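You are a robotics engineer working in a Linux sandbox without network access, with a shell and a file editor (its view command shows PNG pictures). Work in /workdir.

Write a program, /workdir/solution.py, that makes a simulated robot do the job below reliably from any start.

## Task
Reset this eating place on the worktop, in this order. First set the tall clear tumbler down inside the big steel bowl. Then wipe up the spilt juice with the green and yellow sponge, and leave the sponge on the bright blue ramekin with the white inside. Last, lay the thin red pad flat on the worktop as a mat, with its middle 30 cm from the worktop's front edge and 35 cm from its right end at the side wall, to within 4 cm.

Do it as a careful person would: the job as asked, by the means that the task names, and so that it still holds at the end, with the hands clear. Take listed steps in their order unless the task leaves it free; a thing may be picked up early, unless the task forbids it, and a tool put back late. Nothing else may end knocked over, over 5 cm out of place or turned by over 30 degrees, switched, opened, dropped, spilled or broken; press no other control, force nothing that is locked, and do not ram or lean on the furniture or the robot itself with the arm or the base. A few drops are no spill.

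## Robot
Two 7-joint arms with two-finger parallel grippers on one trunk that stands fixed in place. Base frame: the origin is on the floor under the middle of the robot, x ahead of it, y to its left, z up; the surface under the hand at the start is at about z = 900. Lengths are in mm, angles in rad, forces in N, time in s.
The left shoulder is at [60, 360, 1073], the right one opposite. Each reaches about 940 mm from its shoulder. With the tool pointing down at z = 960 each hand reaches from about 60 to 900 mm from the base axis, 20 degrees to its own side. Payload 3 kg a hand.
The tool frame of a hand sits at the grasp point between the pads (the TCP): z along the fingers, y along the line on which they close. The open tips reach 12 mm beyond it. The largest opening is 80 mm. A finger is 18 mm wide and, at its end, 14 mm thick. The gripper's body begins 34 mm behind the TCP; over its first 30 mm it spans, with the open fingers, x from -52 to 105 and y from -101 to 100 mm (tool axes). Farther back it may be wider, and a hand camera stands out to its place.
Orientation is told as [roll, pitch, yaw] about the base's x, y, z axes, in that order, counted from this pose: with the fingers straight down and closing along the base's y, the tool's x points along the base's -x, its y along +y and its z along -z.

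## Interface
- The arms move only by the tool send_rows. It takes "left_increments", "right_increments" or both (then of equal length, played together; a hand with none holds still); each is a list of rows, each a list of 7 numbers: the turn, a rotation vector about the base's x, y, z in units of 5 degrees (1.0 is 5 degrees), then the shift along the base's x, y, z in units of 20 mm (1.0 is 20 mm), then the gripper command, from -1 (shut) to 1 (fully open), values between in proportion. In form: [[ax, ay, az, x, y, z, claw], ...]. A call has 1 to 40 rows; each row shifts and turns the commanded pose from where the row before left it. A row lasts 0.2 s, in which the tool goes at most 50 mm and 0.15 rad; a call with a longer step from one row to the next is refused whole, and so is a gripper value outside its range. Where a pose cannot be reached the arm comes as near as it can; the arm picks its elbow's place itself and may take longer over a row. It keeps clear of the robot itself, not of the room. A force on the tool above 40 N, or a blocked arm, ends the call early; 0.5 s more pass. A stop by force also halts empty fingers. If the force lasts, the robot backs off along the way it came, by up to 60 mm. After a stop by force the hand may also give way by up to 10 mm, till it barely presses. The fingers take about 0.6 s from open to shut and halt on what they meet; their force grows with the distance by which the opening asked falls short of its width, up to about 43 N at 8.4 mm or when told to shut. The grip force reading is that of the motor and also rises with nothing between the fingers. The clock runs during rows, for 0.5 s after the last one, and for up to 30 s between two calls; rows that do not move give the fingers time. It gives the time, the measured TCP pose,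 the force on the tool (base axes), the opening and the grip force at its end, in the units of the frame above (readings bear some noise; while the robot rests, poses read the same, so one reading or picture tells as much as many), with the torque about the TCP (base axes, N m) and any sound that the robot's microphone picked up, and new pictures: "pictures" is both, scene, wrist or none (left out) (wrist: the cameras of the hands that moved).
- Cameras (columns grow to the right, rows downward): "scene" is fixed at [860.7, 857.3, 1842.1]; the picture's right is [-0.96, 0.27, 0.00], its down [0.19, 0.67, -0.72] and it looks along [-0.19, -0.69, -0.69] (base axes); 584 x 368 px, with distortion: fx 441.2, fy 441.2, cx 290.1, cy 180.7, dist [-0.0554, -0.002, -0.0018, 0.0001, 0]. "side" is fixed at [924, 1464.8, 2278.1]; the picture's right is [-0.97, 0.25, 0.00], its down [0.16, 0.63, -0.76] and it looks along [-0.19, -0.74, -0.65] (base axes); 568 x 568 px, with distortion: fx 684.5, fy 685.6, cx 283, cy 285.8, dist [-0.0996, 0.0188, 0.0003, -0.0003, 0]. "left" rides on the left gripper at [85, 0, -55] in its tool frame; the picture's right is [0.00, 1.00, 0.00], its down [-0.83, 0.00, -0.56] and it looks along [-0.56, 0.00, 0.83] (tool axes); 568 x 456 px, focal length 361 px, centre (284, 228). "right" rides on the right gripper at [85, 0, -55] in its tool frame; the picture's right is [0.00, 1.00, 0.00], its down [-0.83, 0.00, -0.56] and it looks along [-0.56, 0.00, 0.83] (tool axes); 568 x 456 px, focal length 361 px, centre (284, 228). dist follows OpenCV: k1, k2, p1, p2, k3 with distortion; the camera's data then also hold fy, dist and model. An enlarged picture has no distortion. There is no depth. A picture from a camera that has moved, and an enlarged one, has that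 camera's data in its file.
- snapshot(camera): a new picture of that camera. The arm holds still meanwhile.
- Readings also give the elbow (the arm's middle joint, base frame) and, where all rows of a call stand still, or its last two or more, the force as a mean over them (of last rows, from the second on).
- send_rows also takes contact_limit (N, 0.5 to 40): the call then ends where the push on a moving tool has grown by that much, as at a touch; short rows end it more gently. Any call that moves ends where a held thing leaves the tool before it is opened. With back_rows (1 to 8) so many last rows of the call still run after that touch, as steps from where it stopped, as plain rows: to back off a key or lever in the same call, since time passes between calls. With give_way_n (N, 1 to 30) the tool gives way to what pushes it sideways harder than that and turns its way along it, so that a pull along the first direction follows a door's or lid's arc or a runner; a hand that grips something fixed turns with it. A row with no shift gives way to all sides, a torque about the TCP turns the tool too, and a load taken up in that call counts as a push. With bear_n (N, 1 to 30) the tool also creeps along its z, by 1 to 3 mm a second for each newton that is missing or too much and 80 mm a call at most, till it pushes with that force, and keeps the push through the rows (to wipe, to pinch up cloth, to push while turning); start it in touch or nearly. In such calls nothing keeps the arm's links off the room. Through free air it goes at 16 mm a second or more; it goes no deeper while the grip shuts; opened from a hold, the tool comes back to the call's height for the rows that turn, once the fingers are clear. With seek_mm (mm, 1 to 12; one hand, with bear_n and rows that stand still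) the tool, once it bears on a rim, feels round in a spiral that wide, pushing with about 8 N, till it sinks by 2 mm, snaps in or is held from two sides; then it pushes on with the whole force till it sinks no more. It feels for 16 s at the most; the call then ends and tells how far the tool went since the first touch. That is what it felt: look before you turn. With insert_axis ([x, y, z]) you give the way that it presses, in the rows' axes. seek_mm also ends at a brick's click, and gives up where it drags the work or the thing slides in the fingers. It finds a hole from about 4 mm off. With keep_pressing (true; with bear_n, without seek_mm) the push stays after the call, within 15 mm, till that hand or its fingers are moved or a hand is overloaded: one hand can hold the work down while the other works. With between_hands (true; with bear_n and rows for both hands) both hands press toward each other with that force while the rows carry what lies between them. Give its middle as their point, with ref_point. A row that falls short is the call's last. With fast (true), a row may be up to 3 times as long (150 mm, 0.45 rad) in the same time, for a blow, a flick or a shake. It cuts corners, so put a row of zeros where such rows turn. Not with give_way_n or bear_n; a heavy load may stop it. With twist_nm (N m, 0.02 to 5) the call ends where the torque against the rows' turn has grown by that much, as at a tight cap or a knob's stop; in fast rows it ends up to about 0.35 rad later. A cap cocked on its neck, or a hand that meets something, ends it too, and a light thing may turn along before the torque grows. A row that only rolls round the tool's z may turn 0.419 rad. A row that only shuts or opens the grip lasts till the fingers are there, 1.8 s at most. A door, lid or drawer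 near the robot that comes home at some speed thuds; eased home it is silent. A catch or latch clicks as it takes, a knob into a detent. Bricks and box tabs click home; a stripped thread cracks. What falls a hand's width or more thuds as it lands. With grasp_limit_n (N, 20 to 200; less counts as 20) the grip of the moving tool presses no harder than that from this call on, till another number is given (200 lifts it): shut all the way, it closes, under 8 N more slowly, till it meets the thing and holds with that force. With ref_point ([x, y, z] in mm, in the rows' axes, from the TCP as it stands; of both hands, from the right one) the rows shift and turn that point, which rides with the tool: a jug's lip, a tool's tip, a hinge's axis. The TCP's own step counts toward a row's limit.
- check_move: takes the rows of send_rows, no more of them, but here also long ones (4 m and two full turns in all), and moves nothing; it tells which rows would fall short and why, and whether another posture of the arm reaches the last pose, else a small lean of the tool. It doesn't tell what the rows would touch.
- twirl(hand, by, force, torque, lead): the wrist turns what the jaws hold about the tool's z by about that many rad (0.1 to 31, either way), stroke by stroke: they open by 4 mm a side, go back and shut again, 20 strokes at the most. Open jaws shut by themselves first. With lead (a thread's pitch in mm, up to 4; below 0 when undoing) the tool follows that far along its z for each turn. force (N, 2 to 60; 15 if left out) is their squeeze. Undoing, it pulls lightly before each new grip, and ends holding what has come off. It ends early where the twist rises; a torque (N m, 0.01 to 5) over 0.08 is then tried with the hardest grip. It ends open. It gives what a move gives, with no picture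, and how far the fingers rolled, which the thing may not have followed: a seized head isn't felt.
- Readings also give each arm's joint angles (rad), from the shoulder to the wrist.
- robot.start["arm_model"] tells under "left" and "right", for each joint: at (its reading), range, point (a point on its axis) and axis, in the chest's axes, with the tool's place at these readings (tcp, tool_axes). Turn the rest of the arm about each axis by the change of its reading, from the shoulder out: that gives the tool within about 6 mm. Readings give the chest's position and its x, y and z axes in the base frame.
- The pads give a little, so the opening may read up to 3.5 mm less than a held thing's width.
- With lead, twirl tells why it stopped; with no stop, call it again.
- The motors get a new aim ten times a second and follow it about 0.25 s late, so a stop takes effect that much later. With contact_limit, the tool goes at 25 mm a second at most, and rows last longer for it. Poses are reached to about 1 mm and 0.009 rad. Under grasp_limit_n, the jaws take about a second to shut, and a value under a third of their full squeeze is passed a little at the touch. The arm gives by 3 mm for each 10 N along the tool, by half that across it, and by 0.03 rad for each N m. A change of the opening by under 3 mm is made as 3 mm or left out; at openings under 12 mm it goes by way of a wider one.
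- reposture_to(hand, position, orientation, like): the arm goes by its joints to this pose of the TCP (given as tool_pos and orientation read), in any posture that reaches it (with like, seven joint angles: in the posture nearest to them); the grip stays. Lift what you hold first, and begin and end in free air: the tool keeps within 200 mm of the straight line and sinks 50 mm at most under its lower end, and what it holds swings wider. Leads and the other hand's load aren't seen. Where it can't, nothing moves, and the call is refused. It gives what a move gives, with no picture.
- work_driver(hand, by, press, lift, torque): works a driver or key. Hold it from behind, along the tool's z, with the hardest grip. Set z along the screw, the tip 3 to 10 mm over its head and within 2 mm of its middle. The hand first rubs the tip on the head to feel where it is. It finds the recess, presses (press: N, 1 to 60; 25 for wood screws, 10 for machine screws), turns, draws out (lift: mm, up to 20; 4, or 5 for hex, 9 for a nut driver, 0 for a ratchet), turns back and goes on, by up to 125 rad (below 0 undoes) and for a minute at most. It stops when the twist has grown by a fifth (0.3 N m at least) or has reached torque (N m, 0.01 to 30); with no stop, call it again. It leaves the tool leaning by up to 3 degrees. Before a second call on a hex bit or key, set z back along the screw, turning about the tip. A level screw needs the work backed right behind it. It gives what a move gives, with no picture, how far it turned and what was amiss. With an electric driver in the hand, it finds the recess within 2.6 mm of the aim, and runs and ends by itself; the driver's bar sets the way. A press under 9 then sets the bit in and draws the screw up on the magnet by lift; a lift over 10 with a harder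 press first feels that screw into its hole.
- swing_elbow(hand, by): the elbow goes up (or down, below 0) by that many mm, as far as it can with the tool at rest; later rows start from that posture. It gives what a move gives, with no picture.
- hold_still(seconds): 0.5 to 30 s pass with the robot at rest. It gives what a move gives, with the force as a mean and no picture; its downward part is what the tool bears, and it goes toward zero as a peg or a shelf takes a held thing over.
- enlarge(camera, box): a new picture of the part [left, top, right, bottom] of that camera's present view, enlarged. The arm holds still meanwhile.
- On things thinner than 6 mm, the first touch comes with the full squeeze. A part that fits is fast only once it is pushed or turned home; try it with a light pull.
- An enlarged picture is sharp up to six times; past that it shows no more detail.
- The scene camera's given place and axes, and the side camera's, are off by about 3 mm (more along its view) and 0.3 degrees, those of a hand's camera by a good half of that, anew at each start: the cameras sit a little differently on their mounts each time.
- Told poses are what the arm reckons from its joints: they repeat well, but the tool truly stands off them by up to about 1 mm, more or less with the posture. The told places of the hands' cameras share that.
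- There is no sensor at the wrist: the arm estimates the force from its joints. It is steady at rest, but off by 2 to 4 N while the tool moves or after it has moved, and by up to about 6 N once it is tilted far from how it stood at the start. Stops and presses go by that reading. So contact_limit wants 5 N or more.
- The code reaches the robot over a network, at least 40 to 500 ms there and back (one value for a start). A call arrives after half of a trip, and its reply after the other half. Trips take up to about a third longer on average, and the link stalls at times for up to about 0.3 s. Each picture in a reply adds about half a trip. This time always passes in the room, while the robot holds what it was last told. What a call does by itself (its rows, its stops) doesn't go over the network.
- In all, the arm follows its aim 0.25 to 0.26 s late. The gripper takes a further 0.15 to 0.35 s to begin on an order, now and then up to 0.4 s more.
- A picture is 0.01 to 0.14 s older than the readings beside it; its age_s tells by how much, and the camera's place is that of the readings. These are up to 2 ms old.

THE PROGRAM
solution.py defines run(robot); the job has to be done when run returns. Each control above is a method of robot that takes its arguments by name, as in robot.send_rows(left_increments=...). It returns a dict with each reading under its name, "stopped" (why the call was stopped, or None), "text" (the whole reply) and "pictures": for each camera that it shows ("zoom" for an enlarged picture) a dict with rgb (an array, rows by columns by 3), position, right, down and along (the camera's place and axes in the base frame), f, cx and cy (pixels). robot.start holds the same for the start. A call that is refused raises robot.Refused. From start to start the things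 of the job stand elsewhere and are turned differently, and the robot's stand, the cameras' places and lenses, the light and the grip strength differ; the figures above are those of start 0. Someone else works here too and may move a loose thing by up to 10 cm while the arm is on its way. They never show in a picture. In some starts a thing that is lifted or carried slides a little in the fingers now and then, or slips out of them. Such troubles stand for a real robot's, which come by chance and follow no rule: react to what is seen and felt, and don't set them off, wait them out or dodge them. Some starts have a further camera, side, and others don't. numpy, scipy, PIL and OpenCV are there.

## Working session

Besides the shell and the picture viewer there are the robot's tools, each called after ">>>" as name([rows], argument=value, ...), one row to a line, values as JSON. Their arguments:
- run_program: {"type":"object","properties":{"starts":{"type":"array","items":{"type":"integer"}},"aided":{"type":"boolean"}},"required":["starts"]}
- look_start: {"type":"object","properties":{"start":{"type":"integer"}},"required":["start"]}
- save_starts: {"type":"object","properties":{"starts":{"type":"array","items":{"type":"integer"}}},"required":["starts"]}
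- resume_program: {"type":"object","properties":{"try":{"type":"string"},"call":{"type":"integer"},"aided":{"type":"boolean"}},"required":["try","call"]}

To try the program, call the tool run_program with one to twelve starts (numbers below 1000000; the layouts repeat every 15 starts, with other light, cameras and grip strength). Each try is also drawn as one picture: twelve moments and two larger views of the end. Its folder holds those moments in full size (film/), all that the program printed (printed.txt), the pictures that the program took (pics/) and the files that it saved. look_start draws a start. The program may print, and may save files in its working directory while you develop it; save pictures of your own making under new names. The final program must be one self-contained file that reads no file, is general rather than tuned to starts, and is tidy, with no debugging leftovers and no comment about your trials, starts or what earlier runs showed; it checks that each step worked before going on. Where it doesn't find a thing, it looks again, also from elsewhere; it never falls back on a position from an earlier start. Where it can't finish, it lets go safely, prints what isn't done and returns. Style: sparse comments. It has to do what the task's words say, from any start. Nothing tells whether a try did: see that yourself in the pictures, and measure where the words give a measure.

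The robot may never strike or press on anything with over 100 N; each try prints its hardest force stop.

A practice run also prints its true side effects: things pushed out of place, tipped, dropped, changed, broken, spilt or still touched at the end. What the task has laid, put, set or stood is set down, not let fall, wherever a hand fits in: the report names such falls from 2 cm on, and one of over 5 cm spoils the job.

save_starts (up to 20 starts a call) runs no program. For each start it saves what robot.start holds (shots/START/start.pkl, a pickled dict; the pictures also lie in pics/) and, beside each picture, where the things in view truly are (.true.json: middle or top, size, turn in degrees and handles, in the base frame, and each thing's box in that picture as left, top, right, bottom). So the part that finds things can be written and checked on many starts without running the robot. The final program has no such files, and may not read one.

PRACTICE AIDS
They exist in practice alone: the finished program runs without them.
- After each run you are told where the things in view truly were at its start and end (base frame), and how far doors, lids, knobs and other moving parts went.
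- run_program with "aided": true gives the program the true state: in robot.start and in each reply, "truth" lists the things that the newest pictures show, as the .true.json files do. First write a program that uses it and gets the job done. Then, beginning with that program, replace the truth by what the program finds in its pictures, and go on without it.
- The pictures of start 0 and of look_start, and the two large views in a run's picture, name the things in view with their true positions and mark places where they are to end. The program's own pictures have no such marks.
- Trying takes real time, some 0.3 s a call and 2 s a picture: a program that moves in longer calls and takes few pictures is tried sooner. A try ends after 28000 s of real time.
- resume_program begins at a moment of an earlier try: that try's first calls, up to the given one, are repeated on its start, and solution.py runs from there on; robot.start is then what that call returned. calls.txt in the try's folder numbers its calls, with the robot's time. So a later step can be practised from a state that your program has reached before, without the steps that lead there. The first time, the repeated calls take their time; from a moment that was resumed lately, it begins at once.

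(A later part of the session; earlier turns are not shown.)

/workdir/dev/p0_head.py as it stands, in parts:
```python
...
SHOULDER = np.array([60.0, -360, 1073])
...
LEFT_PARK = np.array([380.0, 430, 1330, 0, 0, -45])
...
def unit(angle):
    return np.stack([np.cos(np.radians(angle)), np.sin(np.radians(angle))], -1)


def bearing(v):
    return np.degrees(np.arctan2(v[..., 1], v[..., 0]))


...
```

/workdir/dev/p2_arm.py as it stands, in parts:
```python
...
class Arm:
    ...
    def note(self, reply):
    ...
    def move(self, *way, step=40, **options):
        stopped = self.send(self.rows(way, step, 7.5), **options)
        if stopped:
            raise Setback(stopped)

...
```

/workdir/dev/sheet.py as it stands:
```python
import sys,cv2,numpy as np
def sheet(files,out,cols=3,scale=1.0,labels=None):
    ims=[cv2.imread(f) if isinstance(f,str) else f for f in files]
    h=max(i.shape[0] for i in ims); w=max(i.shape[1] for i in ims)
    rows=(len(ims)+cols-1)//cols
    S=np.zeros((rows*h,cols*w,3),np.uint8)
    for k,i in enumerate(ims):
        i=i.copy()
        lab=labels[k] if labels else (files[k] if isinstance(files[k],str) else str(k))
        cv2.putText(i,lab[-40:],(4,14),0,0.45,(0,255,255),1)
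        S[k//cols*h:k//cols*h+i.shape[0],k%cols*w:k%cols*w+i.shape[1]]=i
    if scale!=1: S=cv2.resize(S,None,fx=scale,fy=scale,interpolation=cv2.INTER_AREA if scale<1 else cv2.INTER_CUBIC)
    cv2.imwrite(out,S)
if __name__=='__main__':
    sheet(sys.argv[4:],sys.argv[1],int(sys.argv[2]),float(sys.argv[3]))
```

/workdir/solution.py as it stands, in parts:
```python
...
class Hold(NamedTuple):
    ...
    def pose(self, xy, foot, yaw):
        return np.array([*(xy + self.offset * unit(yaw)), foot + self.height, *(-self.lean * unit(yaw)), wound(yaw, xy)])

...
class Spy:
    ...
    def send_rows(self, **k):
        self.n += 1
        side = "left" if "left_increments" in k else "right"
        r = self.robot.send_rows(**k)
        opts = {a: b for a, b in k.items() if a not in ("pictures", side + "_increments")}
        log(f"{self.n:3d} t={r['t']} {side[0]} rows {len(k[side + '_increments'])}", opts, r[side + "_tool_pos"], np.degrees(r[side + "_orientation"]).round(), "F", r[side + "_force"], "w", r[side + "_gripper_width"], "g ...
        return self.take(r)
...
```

View /workdir/runs/009_start1/film.png

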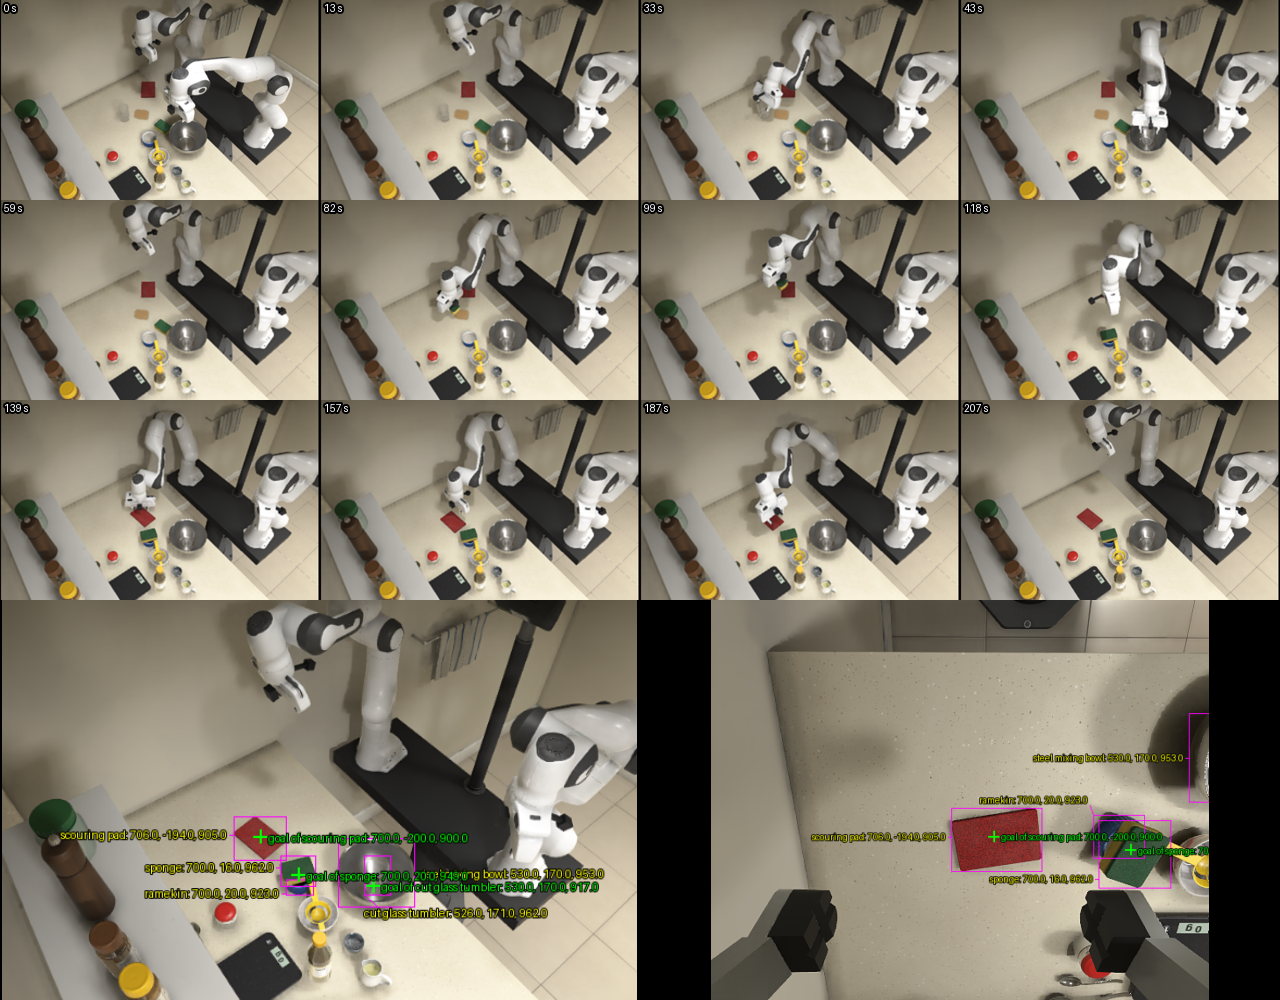

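```bash
cd /workdir && cat > dev/e6.py <<'E'


def run(robot):
    np.set_printoptions(suppress=True, precision=2, linewidth=220)
    arm = Arm(robot, "right"); out=open('log.txt','w')
    def show(tag, r):
        p=np.array(r['right_tool_pos']); e=np.array(r['right_elbow'])
        a=unit(bearing(p[:2]-SHOULDER[:2])+90)
        print(tag, r['t'], arm.pose.round(), 'q', np.array(r['right_joint angles']), 'el', e.round(), 'off', round((e[:2]-SHOULDER[:2])@a), (r['stopped'] or '')[:60], file=out)
    def go(*p, n=10):
        rows=arm.rows([np.array(p,float)],45,7.5)
        for i in range(0,len(rows),n):
            r=robot.send_rows(right_increments=rows[i:i+n],pictures='none'); arm.note(r); show('go   ',r)
    def still(n):
        r=robot.send_rows(right_increments=[[0,0,0,0,0,0,1]]*n,pictures='none'); arm.note(r); show('still',r)
    def swing(by):
        try:
            r=robot.swing_elbow(hand='right',by=by); arm.note(r); show('swing',r); print('     ',r['text'][:150].replace('\n',' | '),file=out)
        except robot.Refused as e: print('refused',e,file=out)
    Arm(robot,'left').move(LEFT_PARK)
    go(680,6,1213,0,0,0); go(680,6,1213,0,0,160); still(10)
    go(458,-334,1214,0,0,160); go(387,-395,1145,0,0,54); go(387,-395,1035,0,0,54); still(10); still(10)
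    go(604,-218,1035,0,0,54); still(10); swing(200); still(10); still(10)
    go(700,-70,1145,0,20,97); swing(200); go(700,-70,1035,0,20,97); still(10); go(700,-150,1035,0,20,97); still(10); swing(200); still(10)
    go(420,-480,1145,0,0,-40); swing(200); go(420,-480,1000,0,0,-40); go(600,-280,1000,0,0,-40); swing(200)
    go(420,-480,1145,0,0,160); swing(200); go(420,-480,1000,0,0,160); go(600,-280,1000,0,0,160); swing(200)
E
cat dev/p0_head.py dev/p1_see.py dev/p2_arm.py dev/e6.py > solution.py
```

```text
(no output)
```

>>> run_program(starts=[9], aided=true)

```text
start 9: the program ran to its end; ended at 81 s after 39 calls; force stops 0; side effects: sponge was laid on the spill, not wiped over it; picture: runs/010_start9/film.png
truly, at the start (base frame, mm): cut glass tumbler middle [803.0, -354.0, 959.0], turned 80.0 degrees; steel mixing bowl middle [503.0, 247.0, 953.0], turned 164.0 degrees; sponge middle [455.0, -89.0, 916.0]; ramekin middle [700.0, -30.0, 923.0], turned -90.0 degrees; scouring pad middle [467.0, -474.0, 905.0], turned -49.0 degrees; right end of the worktop top [965.0, -370.0, 900.0], turned -90.0 degrees; oil bottle cap middle [820.0, 235.0, 1113.0], turned -80.0 degrees; yellow egg separator middle [720.0, 88.0, 944.0], turned -115.0 degrees; clean floral bowl middle [730.0, 110.0, 928.0], turned -90.0 degrees; oil bottle middle [820.0, 235.0, 1009.0], turned -80.0 degrees; salt pot middle [700.0, 235.0, 920.0], turned -90.0 degrees; lemon juice jug middle [715.0, 345.0, 940.0], turned 110.0 degrees; kitchen scale tare button middle [884.0, 85.0, 919.0], slid to -0.0 (shut 0.0, open 2.0)
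truly, at the end (base frame, mm): cut glass tumbler middle [803.0, -354.0, 959.0], turned 80.0 degrees; steel mixing bowl middle [503.0, 247.0, 953.0], turned 164.0 degrees; sponge middle [455.0, -89.0, 916.0]; ramekin middle [700.0, -30.0, 923.0], turned -90.0 degrees; scouring pad middle [467.0, -474.0, 905.0], turned -49.0 degrees; right end of the worktop top [965.0, -370.0, 900.0], turned -90.0 degrees; yellow egg separator middle [720.0, 88.0, 944.0], turned -115.0 degrees; dial middle [940.0, -50.0, 948.0], turned to 0.0 degrees (shut 0.0, open 355.0); clean floral bowl middle [730.0, 110.0, 928.0], turned -90.0 degrees; kitchen timer middle [940.0, -50.0, 917.0], turned -110.0 degrees
truly, parts that move: kitchen scale tare button slides from 0 (shut) to 2 (open) mm: -0 at the start, -0 to -0 on the way, -0 at the end; dial turns from 0 (shut) to 355 (open) degrees: 0 at the start, 0 to 0 on the way, 0 at the end
```

```bash
cd /workdir && cat $(ls -d runs/*_start9 | tail -1)/log.txt | cut -c1-200
```

```text
go    5.5 [ 679.    5. 1212.    0.    0.    0.] q [ 0.44  0.8   0.27  0.51 -0.2   1.84  0.58] el [ 306. -219. 1236.] off -4 
go    6.4 [ 679.    4. 1212.    0.    0.    0.] q [ 0.44  0.79  0.27  0.53 -0.2   1.84  0.58] el [ 304. -221. 1239.] off -4 
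go    9.1 [ 679.    4. 1212.   -0.    0.   73.] q [ 0.41  0.8   0.38  0.52 -0.28  1.85 -0.67] el [ 306. -222. 1237.] off -6 
go    10.1 [ 680.    4. 1211.   -0.    0.   87.] q [ 0.42  0.85  0.39  0.42 -0.3   1.89 -0.93] el [ 310. -213. 1223.] off 0 
still 12.8 [ 680.    4. 1212.   -0.    0.   87.] q [ 0.42  0.85  0.39  0.42 -0.3   1.89 -0.93] el [ 310. -213. 1223.] off 0 
go    16.8 [ 459. -333. 1214.    0.    0.  160.] q [-0.1  -0.51  0.13  2.2   0.07  1.44 -2.79] el [ -21. -341. 1389.] off 24 
go    19.6 [ 410. -374. 1168.    0.   -0.   89.] q [-0.37 -0.69  0.26  2.44  0.16  1.38 -1.76] el [ -64. -290. 1367.] off 65 
go    21.2 [ 386. -394. 1145.    0.    0.   54.] q [-0.52 -0.79  0.32  2.54  0.23  1.36 -1.28] el [ -74. -253. 1351.] off 92 
go    22.6 [ 387. -395. 1035.   -0.   -0.   54.] q [-0.51 -0.71  0.4   2.77  0.29  1.06 -1.29] el [ -54. -259. 1362.] off 88 
still 25.2 [ 387. -395. 1035.   -0.   -0.   54.] q [-0.51 -0.71  0.4   2.77  0.29  1.06 -1.29] el [ -54. -259. 1362.] off 88 
still 27.9 [ 387. -395. 1035.   -0.   -0.   54.] q [-0.51 -0.71  0.4   2.77  0.29  1.06 -1.29] el [ -54. -259. 1362.] off 88 
go    30.7 [ 604. -220. 1036.   -0.   -0.   54.] q [-0.54  0.11  0.81  2.07 -0.09  1.   -0.63] el [ 169. -355. 1381.] off -22 
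still 34.1 [ 604. -219. 1035.   -0.   -0.   54.] q [-0.53  0.11  0.81  2.06 -0.1   1.   -0.62] el [ 170. -356. 1380.] off -24 
swing 35.0 [ 604. -219. 1035.   -0.   -0.   54.] q [-0.53  0.11  0.81  2.06 -0.1   1.   -0.62] el [ 170. -356. 1380.] off -24 
      t: 35.0 | left_tool_pos: [380.1, 430.5, 1330.1] | left_orientation: [0.0, 0.0, -0.782] | left_force: [-0.1, -1.0, -0.7] | left_moment: [0.02, -0.02, 0.11] | lef
still 37.6 [ 604. -219. 1035.   -0.   -0.   54.] q [-0.53  0.11  0.81  2.06 -0.1   1.   -0.62] el [ 170. -356. 1380.] off -24 
still 40.2 [ 604. -219. 1035.   -0.   -0.   54.] q [-0.53  0.11  0.81  2.06 -0.1   1.   -0.62] el [ 170. -356. 1380.] off -24 
go    42.8 [ 700.  -69. 1145.    0.   20.   97.] q [-0.36  0.56  0.95  1.41 -0.15  1.22 -1.18] el [ 279. -370. 1315.] off -100 
swing 44.3 [ 700.  -69. 1145.    0.   20.   97.] q [-0.02  0.42  0.47  1.41  0.14  1.22 -1.33] el [ 258. -327. 1331.] off -52 
      t: 44.3 | left_tool_pos: [380.1, 430.6, 1330.1] | left_orientation: [0.0, 0.0, -0.782] | left_force: [0.8, -0.7, -1.1] | left_moment: [0.01, 0.06, 0.05] | left_
go    45.5 [ 700.  -70. 1035.    0.   20.   97.] q [-0.03  0.48  0.46  1.61  0.14  0.97 -1.39] el [ 272. -329. 1319.] off -59 
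still 48.2 [ 700.  -70. 1034.    0.   20.   97.] q [-0.03  0.48  0.46  1.61  0.14  0.97 -1.39] el [ 272. -329. 1319.] off -59 
go    49.3 [ 700. -151. 1035.    0.   20.   97.] q [-0.15  0.4   0.45  1.71  0.2   0.99 -1.53] el [ 255. -353. 1335.] off -54 
still 52.0 [ 700. -150. 1035.    0.   20.   97.] q [-0.15  0.4   0.45  1.71  0.2   0.99 -1.53] el [ 255. -353. 1335.] off -54 
swing 52.9 [ 700. -150. 1035.    0.   20.   97.] q [-0.15  0.4   0.45  1.71  0.2   0.99 -1.53] el [ 255. -353. 1335.] off -54 
      t: 52.9 | left_tool_pos: [380.3, 430.5, 1329.9] | left_orientation: [0.0, 0.0, -0.782] | left_force: [0.6, -0.6, -0.5] | left_moment: [0.0, 0.05, 0.09] | left_g
still 55.5 [ 700. -150. 1035.    0.   20.   97.] q [-0.15  0.4   0.45  1.71  0.2   0.99 -1.53] el [ 255. -353. 1335.] off -54 
go    58.2 [ 567. -308. 1087.   -0.   11.   32.] q [-0.26 -0.13  0.29  2.18  0.25  1.1  -0.64] el [ 101. -346. 1397.] off 10 
go    60.8 [ 433. -464. 1139.    0.    1.  -34.] q [-0.52 -0.55  0.2   2.42  0.13  1.27  0.2 ] el [ -15. -298. 1385.] off 40 
go    61.6 [ 421. -480. 1145.   -0.    0.  -40.] q [-0.56 -0.58  0.2   2.43  0.12  1.29  0.28] el [ -20. -291. 1382.] off 40 
swing 62.6 [ 420. -480. 1145.   -0.    0.  -40.] q [-0.56 -0.57  0.2   2.43  0.11  1.29  0.27] el [ -20. -291. 1382.] off 40 
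      t: 62.6 | left_tool_pos: [380.3, 430.5, 1329.9] | left_orientation: [0.0, 0.0, -0.782] | left_force: [0.6, -0.5, -1.2] | left_moment: [0.06, 0.2, -0.02] | left_
go    64.0 [ 420. -480. 1000.   -0.    0.  -40.] q [-0.54 -0.43  0.23  2.7   0.12  0.87  0.28] el [  20. -315. 1394.] off 30 
go    66.6 [ 600. -282. 1000.    0.   -0.  -40.] q [-0.38  0.08  0.53  2.17 -0.05  0.89  0.88] el [ 166. -357. 1382.] off -12 
swing 67.5 [ 600. -281.  999.    0.   -0.  -40.] q [-0.38  0.09  0.53  2.17 -0.05  0.89  0.88] el [ 166. -357. 1382.] off -12 
      t: 67.5 | left_tool_pos: [380.3, 430.4, 1329.9] | left_orientation: [0.0, 0.0, -0.782] | left_force: [-1.4, -1.6, -0.4] | left_moment: [0.25, -0.14, -0.08] | le
go    70.9 [ 534. -354. 1054.    0.    0.   34.] q [-0.43 -0.22  0.43  2.35  0.11  1.   -0.67] el [  77. -330. 1398.] off 30 
go    73.5 [ 466. -428. 1107.    0.    0.  108.] q [-0.27 -0.45  0.09  2.43  0.05  1.15 -2.1 ] el [   1. -336. 1393.] off 14 
go    75.6 [ 420. -479. 1145.   -0.    0.  160.] q [-0.15 -0.57 -0.14  2.43 -0.08  1.28 -3.05] el [ -43. -356. 1383.] off -28 
swing 76.5 [ 420. -480. 1145.   -0.   -0.  160.] q [-0.15 -0.57 -0.14  2.43 -0.08  1.29 -3.04] el [ -43. -356. 1383.] off -28 
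      t: 76.5 | left_tool_pos: [380.3, 430.4, 1329.9] | left_orientation: [0.0, 0.0, -0.782] | left_force: [-1.3, -0.7, -0.7] | left_moment: [0.1, -0.08, -0.05] | lef
go    77.9 [ 419. -480. 1001.    0.    0.  160.] q [-0.16 -0.43 -0.17  2.7  -0.09  0.86 -3.05] el [   2. -364. 1394.] off -22 
go    79.8 [ 601. -279. 1000.    0.    0.  160.] q [ 0.07  0.08  0.07  2.16 -0.01  0.9  -2.64] el [ 166. -346. 1381.] off -2 
swing 80.7 [ 600. -280. 1000.    0.    0.  160.] q [ 0.07  0.08  0.07  2.17 -0.01  0.89 -2.64] el [ 165. -346. 1382.] off -2 
      t: 80.7 | left_tool_pos: [380.3, 430.2, 1330.0] | left_orientation: [0.0, 0.0, -0.782] | left_force: [0.1, -0.2, -0.5] | left_moment: [0.13, 0.09, -0.18] | left
```

```bash
cd /workdir && python3 dev/sheet.py dev/a.png 4 0.75 $(for k in 04 07l 08 11 12 13 14 15 16 17 19 21; do echo runs/009_start1/v$k.png; done); sed -n 1,8p runs/010_start9/calls.txt
```

```text
1 2.9 s send_rows
2 5.5 s send_rows
3 6.4 s send_rows
4 9.1 s send_rows
5 10.1 s send_rows
6 12.8 s send_rows
7 16.8 s send_rows
8 19.6 s send_rows
```

View /workdir/dev/a.png

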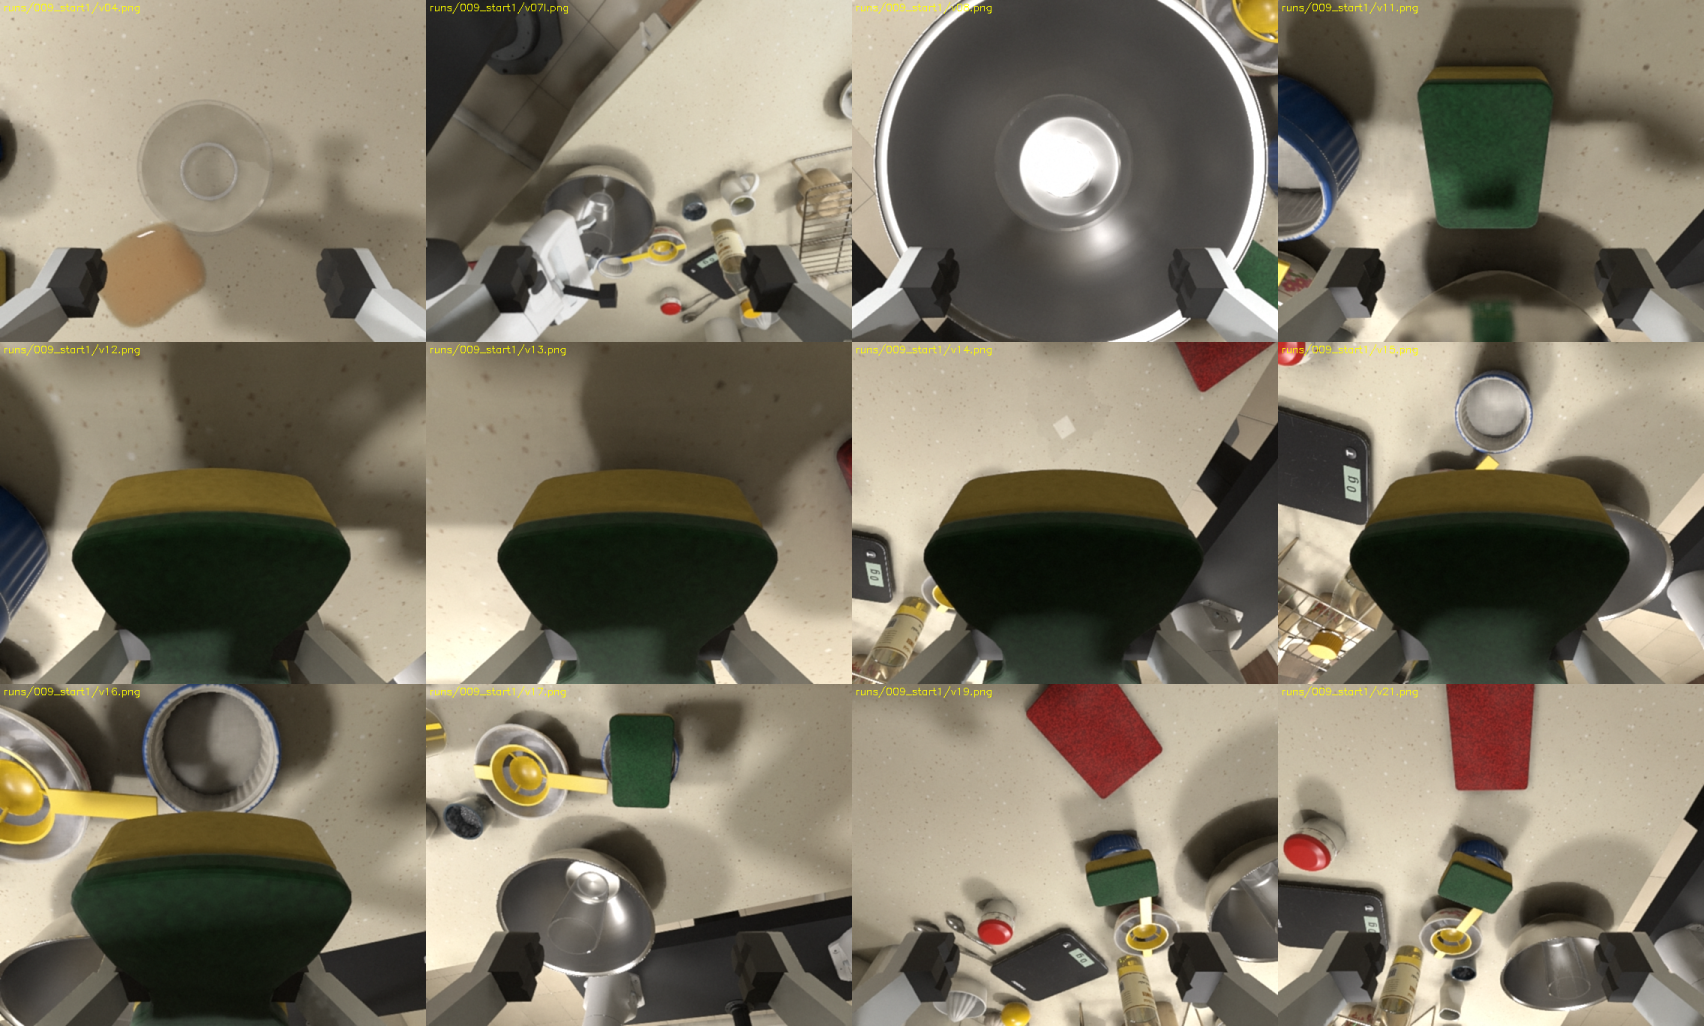

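```bash
cd /workdir && python3 dev/sheet.py dev/a.png 2 1.5 shots/0/pics/000_scene.png shots/0/pics/000_side.png
```

```text
(no output)
```

View /workdir/dev/a.png

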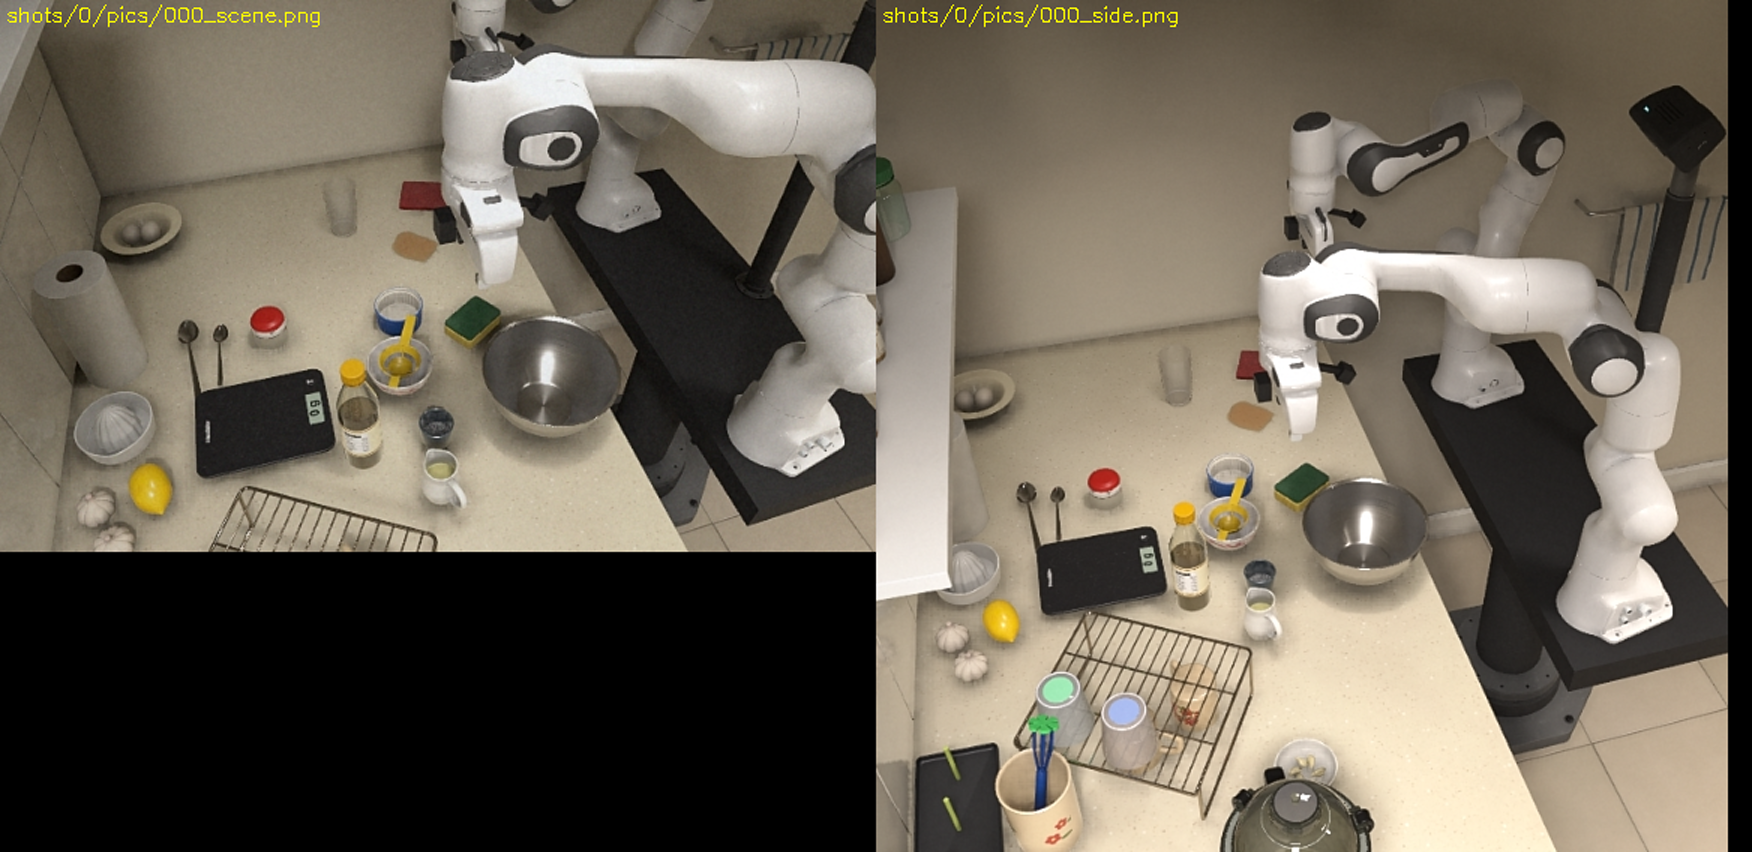

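```bash
cd /workdir; cat dev/build.sh; cat dev/p0_head.py dev/p2_arm.py
```

```text
#!/bin/sh
cd /workdir
cat dev/p[0-9]_*.py > solution.py
[ "$1" = log ] && cat dev/z_log.py >> solution.py
python3 -c "import ast;ast.parse(open('solution.py').read())" && wc -l solution.py
"""Reset an eating place: tumbler into the bowl, wipe the juice, sponge onto the ramekin, pad to its place.

Lengths are in mm, angles in degrees. A hand's pose is [x, y, z, lean_x, lean_y, yaw]: the lean is the
level direction in which the fingers point, times their angle from straight down.
"""
import heapq
from functools import cache, cached_property
from itertools import dropwhile, pairwise, product
from typing import NamedTuple

import cv2
import numpy as np
from scipy import ndimage
from scipy.spatial import KDTree
from scipy.spatial.transform import Rotation

TOP = 900.0
MAT_FROM_FRONT, MAT_FROM_WALL = 300.0, 350.0

# Round things, as radii at heights over the foot.
TUMBLER = np.array([[27.0, 0], [34.5, 118]])
RAMEKIN = np.array([[42.0, 0], [44.5, 46]])
BOWL = np.array([[48.0, 0], [72, 20], [92, 50], [105, 85], [110.5, 106]])
ROUND = {"tumbler": TUMBLER, "ramekin": RAMEKIN, "bowl": BOWL}
BOWL_FLOOR = 4.0
GLASS = np.array([70.0, 70, 118])
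SPONGE = np.array([90.0, 60, 32])
PAD = np.array([150.0, 100, 9])

SHOULDER = np.array([60.0, -360, 1073])
REACH = 708.0
OPEN = 80.0
CRUISE = TOP + 245
CLUTTER_TOP = TOP + 58
FEW_DROPS = 12
CAMERA = np.array([85.0, 0, -55])
SIGHT = np.array([-0.26, 0, 0.966])
LEFT_PARK = np.array([380.0, 430, 1330, 0, 0, -45])
SURVEY = np.array([[520.0, -260, 1340, -15, 0, 0], [540, -20, 1320, -10, 0, 0], [600, -330, 1260, 0, 0, 0],
                   [430, -340, 1300, -12, 0, 0], [600, -160, 1340, 0, 0, 90], [620, 60, 1300, 0, 0, 0]])


class Setback(Exception):
    pass


class Slab(NamedTuple):
    """A box that lies level: its middle, the bearing of its length, its size and the height of its foot."""
    xy: np.ndarray
    yaw: float
    size: np.ndarray
    foot: float = TOP

    def local(self, points):
        d = np.asarray(points)[..., :2] - self.xy
        return np.stack([d @ unit(self.yaw), d @ unit(self.yaw + 90)], -1)

    def solid(self):
        a, b, c = self.size
        points = box_points((-a / 2, a / 2), (-b / 2, b / 2), (self.foot, self.foot + c))
        return at_height(self.xy + points[:, :2] @ unit(self.yaw + np.array([0, 90])), points[:, 2])

    def corners(self):
        signs = np.array([[1, 1], [1, -1], [-1, -1], [-1, 1]])
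        return self.xy + signs * self.size[:2] / 2 @ np.array([unit(self.yaw), unit(self.yaw + 90)])


class Worktop(NamedTuple):
    """The front edge and the side wall, as inward normals and offsets."""
    normals: np.ndarray
    offsets: np.ndarray

    def inset(self, points):
        return np.asarray(points)[..., :2] @ self.normals.T - self.offsets

    def place(self, from_front, from_wall):
        return np.linalg.solve(self.normals, self.offsets + [from_front, from_wall])


def unit(angle):
    return np.stack([np.cos(np.radians(angle)), np.sin(np.radians(angle))], -1)


def bearing(v):
    return np.degrees(np.arctan2(v[..., 1], v[..., 0]))


def length(v):
    return np.linalg.norm(v, axis=-1)


def at_height(xy, z):
    xy = np.asarray(xy, float)
    return np.concatenate([xy, np.broadcast_to(z, xy.shape[:-1])[..., None]], -1)


def middle_of(thing):
    return thing.xy if isinstance(thing, Slab) else np.atleast_2d(thing).mean(0)


def grid(low, high, step):
    xs, ys = (np.arange(a, b + step / 2, step) for a, b in zip(low, high))
    return np.stack(np.meshgrid(xs, ys, indexing="ij"), -1)



# ---------------------------------------------------------------- the arm

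def tool_axes(pose):
    lean = Rotation.from_rotvec([pose[4], -pose[3], 0], degrees=True)
    return (lean * Rotation.from_euler("z", pose[5], degrees=True)).as_matrix() @ np.diag([-1.0, 1, -1])


def in_room(pose, points):
    return pose[:3] + points @ tool_axes(pose).T


def shifted(pose, shift):
    return pose + np.pad(np.asarray(shift, float), (0, 3))


def backed(pose, distance):
    return shifted(pose, -distance * tool_axes(pose)[:, 2])


def wound(yaw, xy):
    """The same yaw, within the turn that the wrist has when the hand is over xy."""
    middle = bearing(np.asarray(xy) - SHOULDER[:2]) + 45
    return middle + (yaw - middle + 180) % 360 - 180


def stretch(pose):
    """The distance from shoulder to wrist."""
    along = tool_axes(pose)[:, 2]
    flange = pose[:3] - 207 * along - SHOULDER
    aside = flange - along * (flange @ along)
    return length(flange - 88 * aside / length(aside))


def in_reach(pose):
    return stretch(pose) < REACH and abs(pose[5] - bearing(pose[:2] - SHOULDER[:2]) - 45) < 150


def drawn_in(pose):
    while stretch(pose) > REACH - 5:
        pose = shifted(pose, at_height(-5 * unit(bearing(pose[:2] - SHOULDER[:2])), 0.0))
    return pose


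def box_points(*sides, step=10):
    return np.array(list(product(*(np.linspace(a, b, int(abs(b - a) / step) + 2) for a, b in sides))))


@cache
def finger_parts(opening):
    """The two fingertips and then the two links behind them, in the tool's frame."""
    half = opening / 2
    tips = [box_points((-9, 9), (side * half, side * (half + 14)), (-7, 12), step=6) for side in (1, -1)]
    return tips + [box_points((-10, 10), (side * half, side * (half + 26)), (-34, -7)) for side in (1, -1)]


@cache
def hand_body():
    wrist = [at_height(r * unit(np.arange(0, 360, 20)), z) for r, z in ((90, -110), (90, -150), (60, -200), (60, -260))]
    return np.concatenate([box_points((-20, 20), (-102, 102), (-34, -70), step=18),
                           box_points((-30, 30), (-102, 102), (-70, -112), step=25),
                           box_points((-52, -25), (-16, 16), (-45, -80), step=18),
                           box_points((76, 111), (-13, 13), (-48, -83), step=18), *wrist])


class Arm:
    def __init__(self, robot, side):
        self.robot, self.side = robot, side
        self.opening = OPEN
        self.white = View(robot.start["pictures"][side]).white
        self.note(robot.start)

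    def note(self, reply):
        turn = Rotation.from_euler("xyz", reply[f"{self.side}_orientation"])
        along = turn.apply([0, 0, -1])
        lean = np.degrees(np.arctan2(length(along[:2]), -along[2])) * unit(bearing(along))
        yaw = bearing((Rotation.from_rotvec([-lean[1], lean[0], 0], degrees=True) * turn).apply([1, 0, 0]))
        place = reply[f"{self.side}_tool_pos"]
        self.pose = np.array([*place, *lean, wound(yaw, place[:2])])
        self.width = reply[f"{self.side}_gripper_width"]
        self.squeeze = reply[f"{self.side}_finger_force"]

    def rows(self, way, step, turn):
        poses = [self.pose]
        for goal in way:
            change = goal - poses[-1]
            count = int(max(length(change[:3]) / step, (length(change[3:5]) + abs(change[5])) / turn)) + 1
            poses.extend(np.linspace(poses[-1], goal, count + 1)[1:])
        turns = [Rotation.from_matrix(tool_axes(b) @ tool_axes(a).T).as_rotvec(degrees=True) for a, b in pairwise(poses)]
        claw = np.full(len(turns), 2 * self.opening / OPEN - 1)
        return np.column_stack([np.array(turns) / 5, np.diff(poses, axis=0)[:, :3] / 20, claw]).tolist()

    def can_follow(self, way):
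        reply = self.robot.check_move(**{f"{self.side}_increments": self.rows(way, 120, 30)})
        return not any("fall short" in key for key in reply)

    def send(self, rows, **options):
        """Plays the rows and tells why they were stopped, if they were."""
        for first in range(0, len(rows), 40):
            reply = self.robot.send_rows(**{f"{self.side}_increments": rows[first:first + 40]}, pictures="none", **options)
            self.note(reply)
            if reply["stopped"]:
                return reply["stopped"]
        return None

    def move(self, *way, step=40, **options):
        stopped = self.send(self.rows(way, step, 7.5), **options)
        if stopped:
            raise Setback(stopped)

    def feel(self, goal, force=5):
        """Goes slowly towards the goal and tells whether it touched something on the way."""
        stopped = self.send(self.rows([goal], 4, 2), contact_limit=force)
        if stopped and "left the tool" in stopped:
            raise Setback(stopped)
        return stopped is not None

    def grip(self, opening, **options):
        self.opening = opening
        self.send([[0, 0, 0, 0, 0, 0, 2 * opening / OPEN - 1]], **options)

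    def pause(self):
        self.note(self.robot.hold_still(seconds=0.5))

    def view(self, load=None):
        reply = self.robot.snapshot(camera=self.side)
        solids = finger_parts(round(self.width)) + ([] if load is None else [load])
        return View(reply["pictures"][self.side], self.white, [in_room(self.pose, solid) for solid in solids])
```

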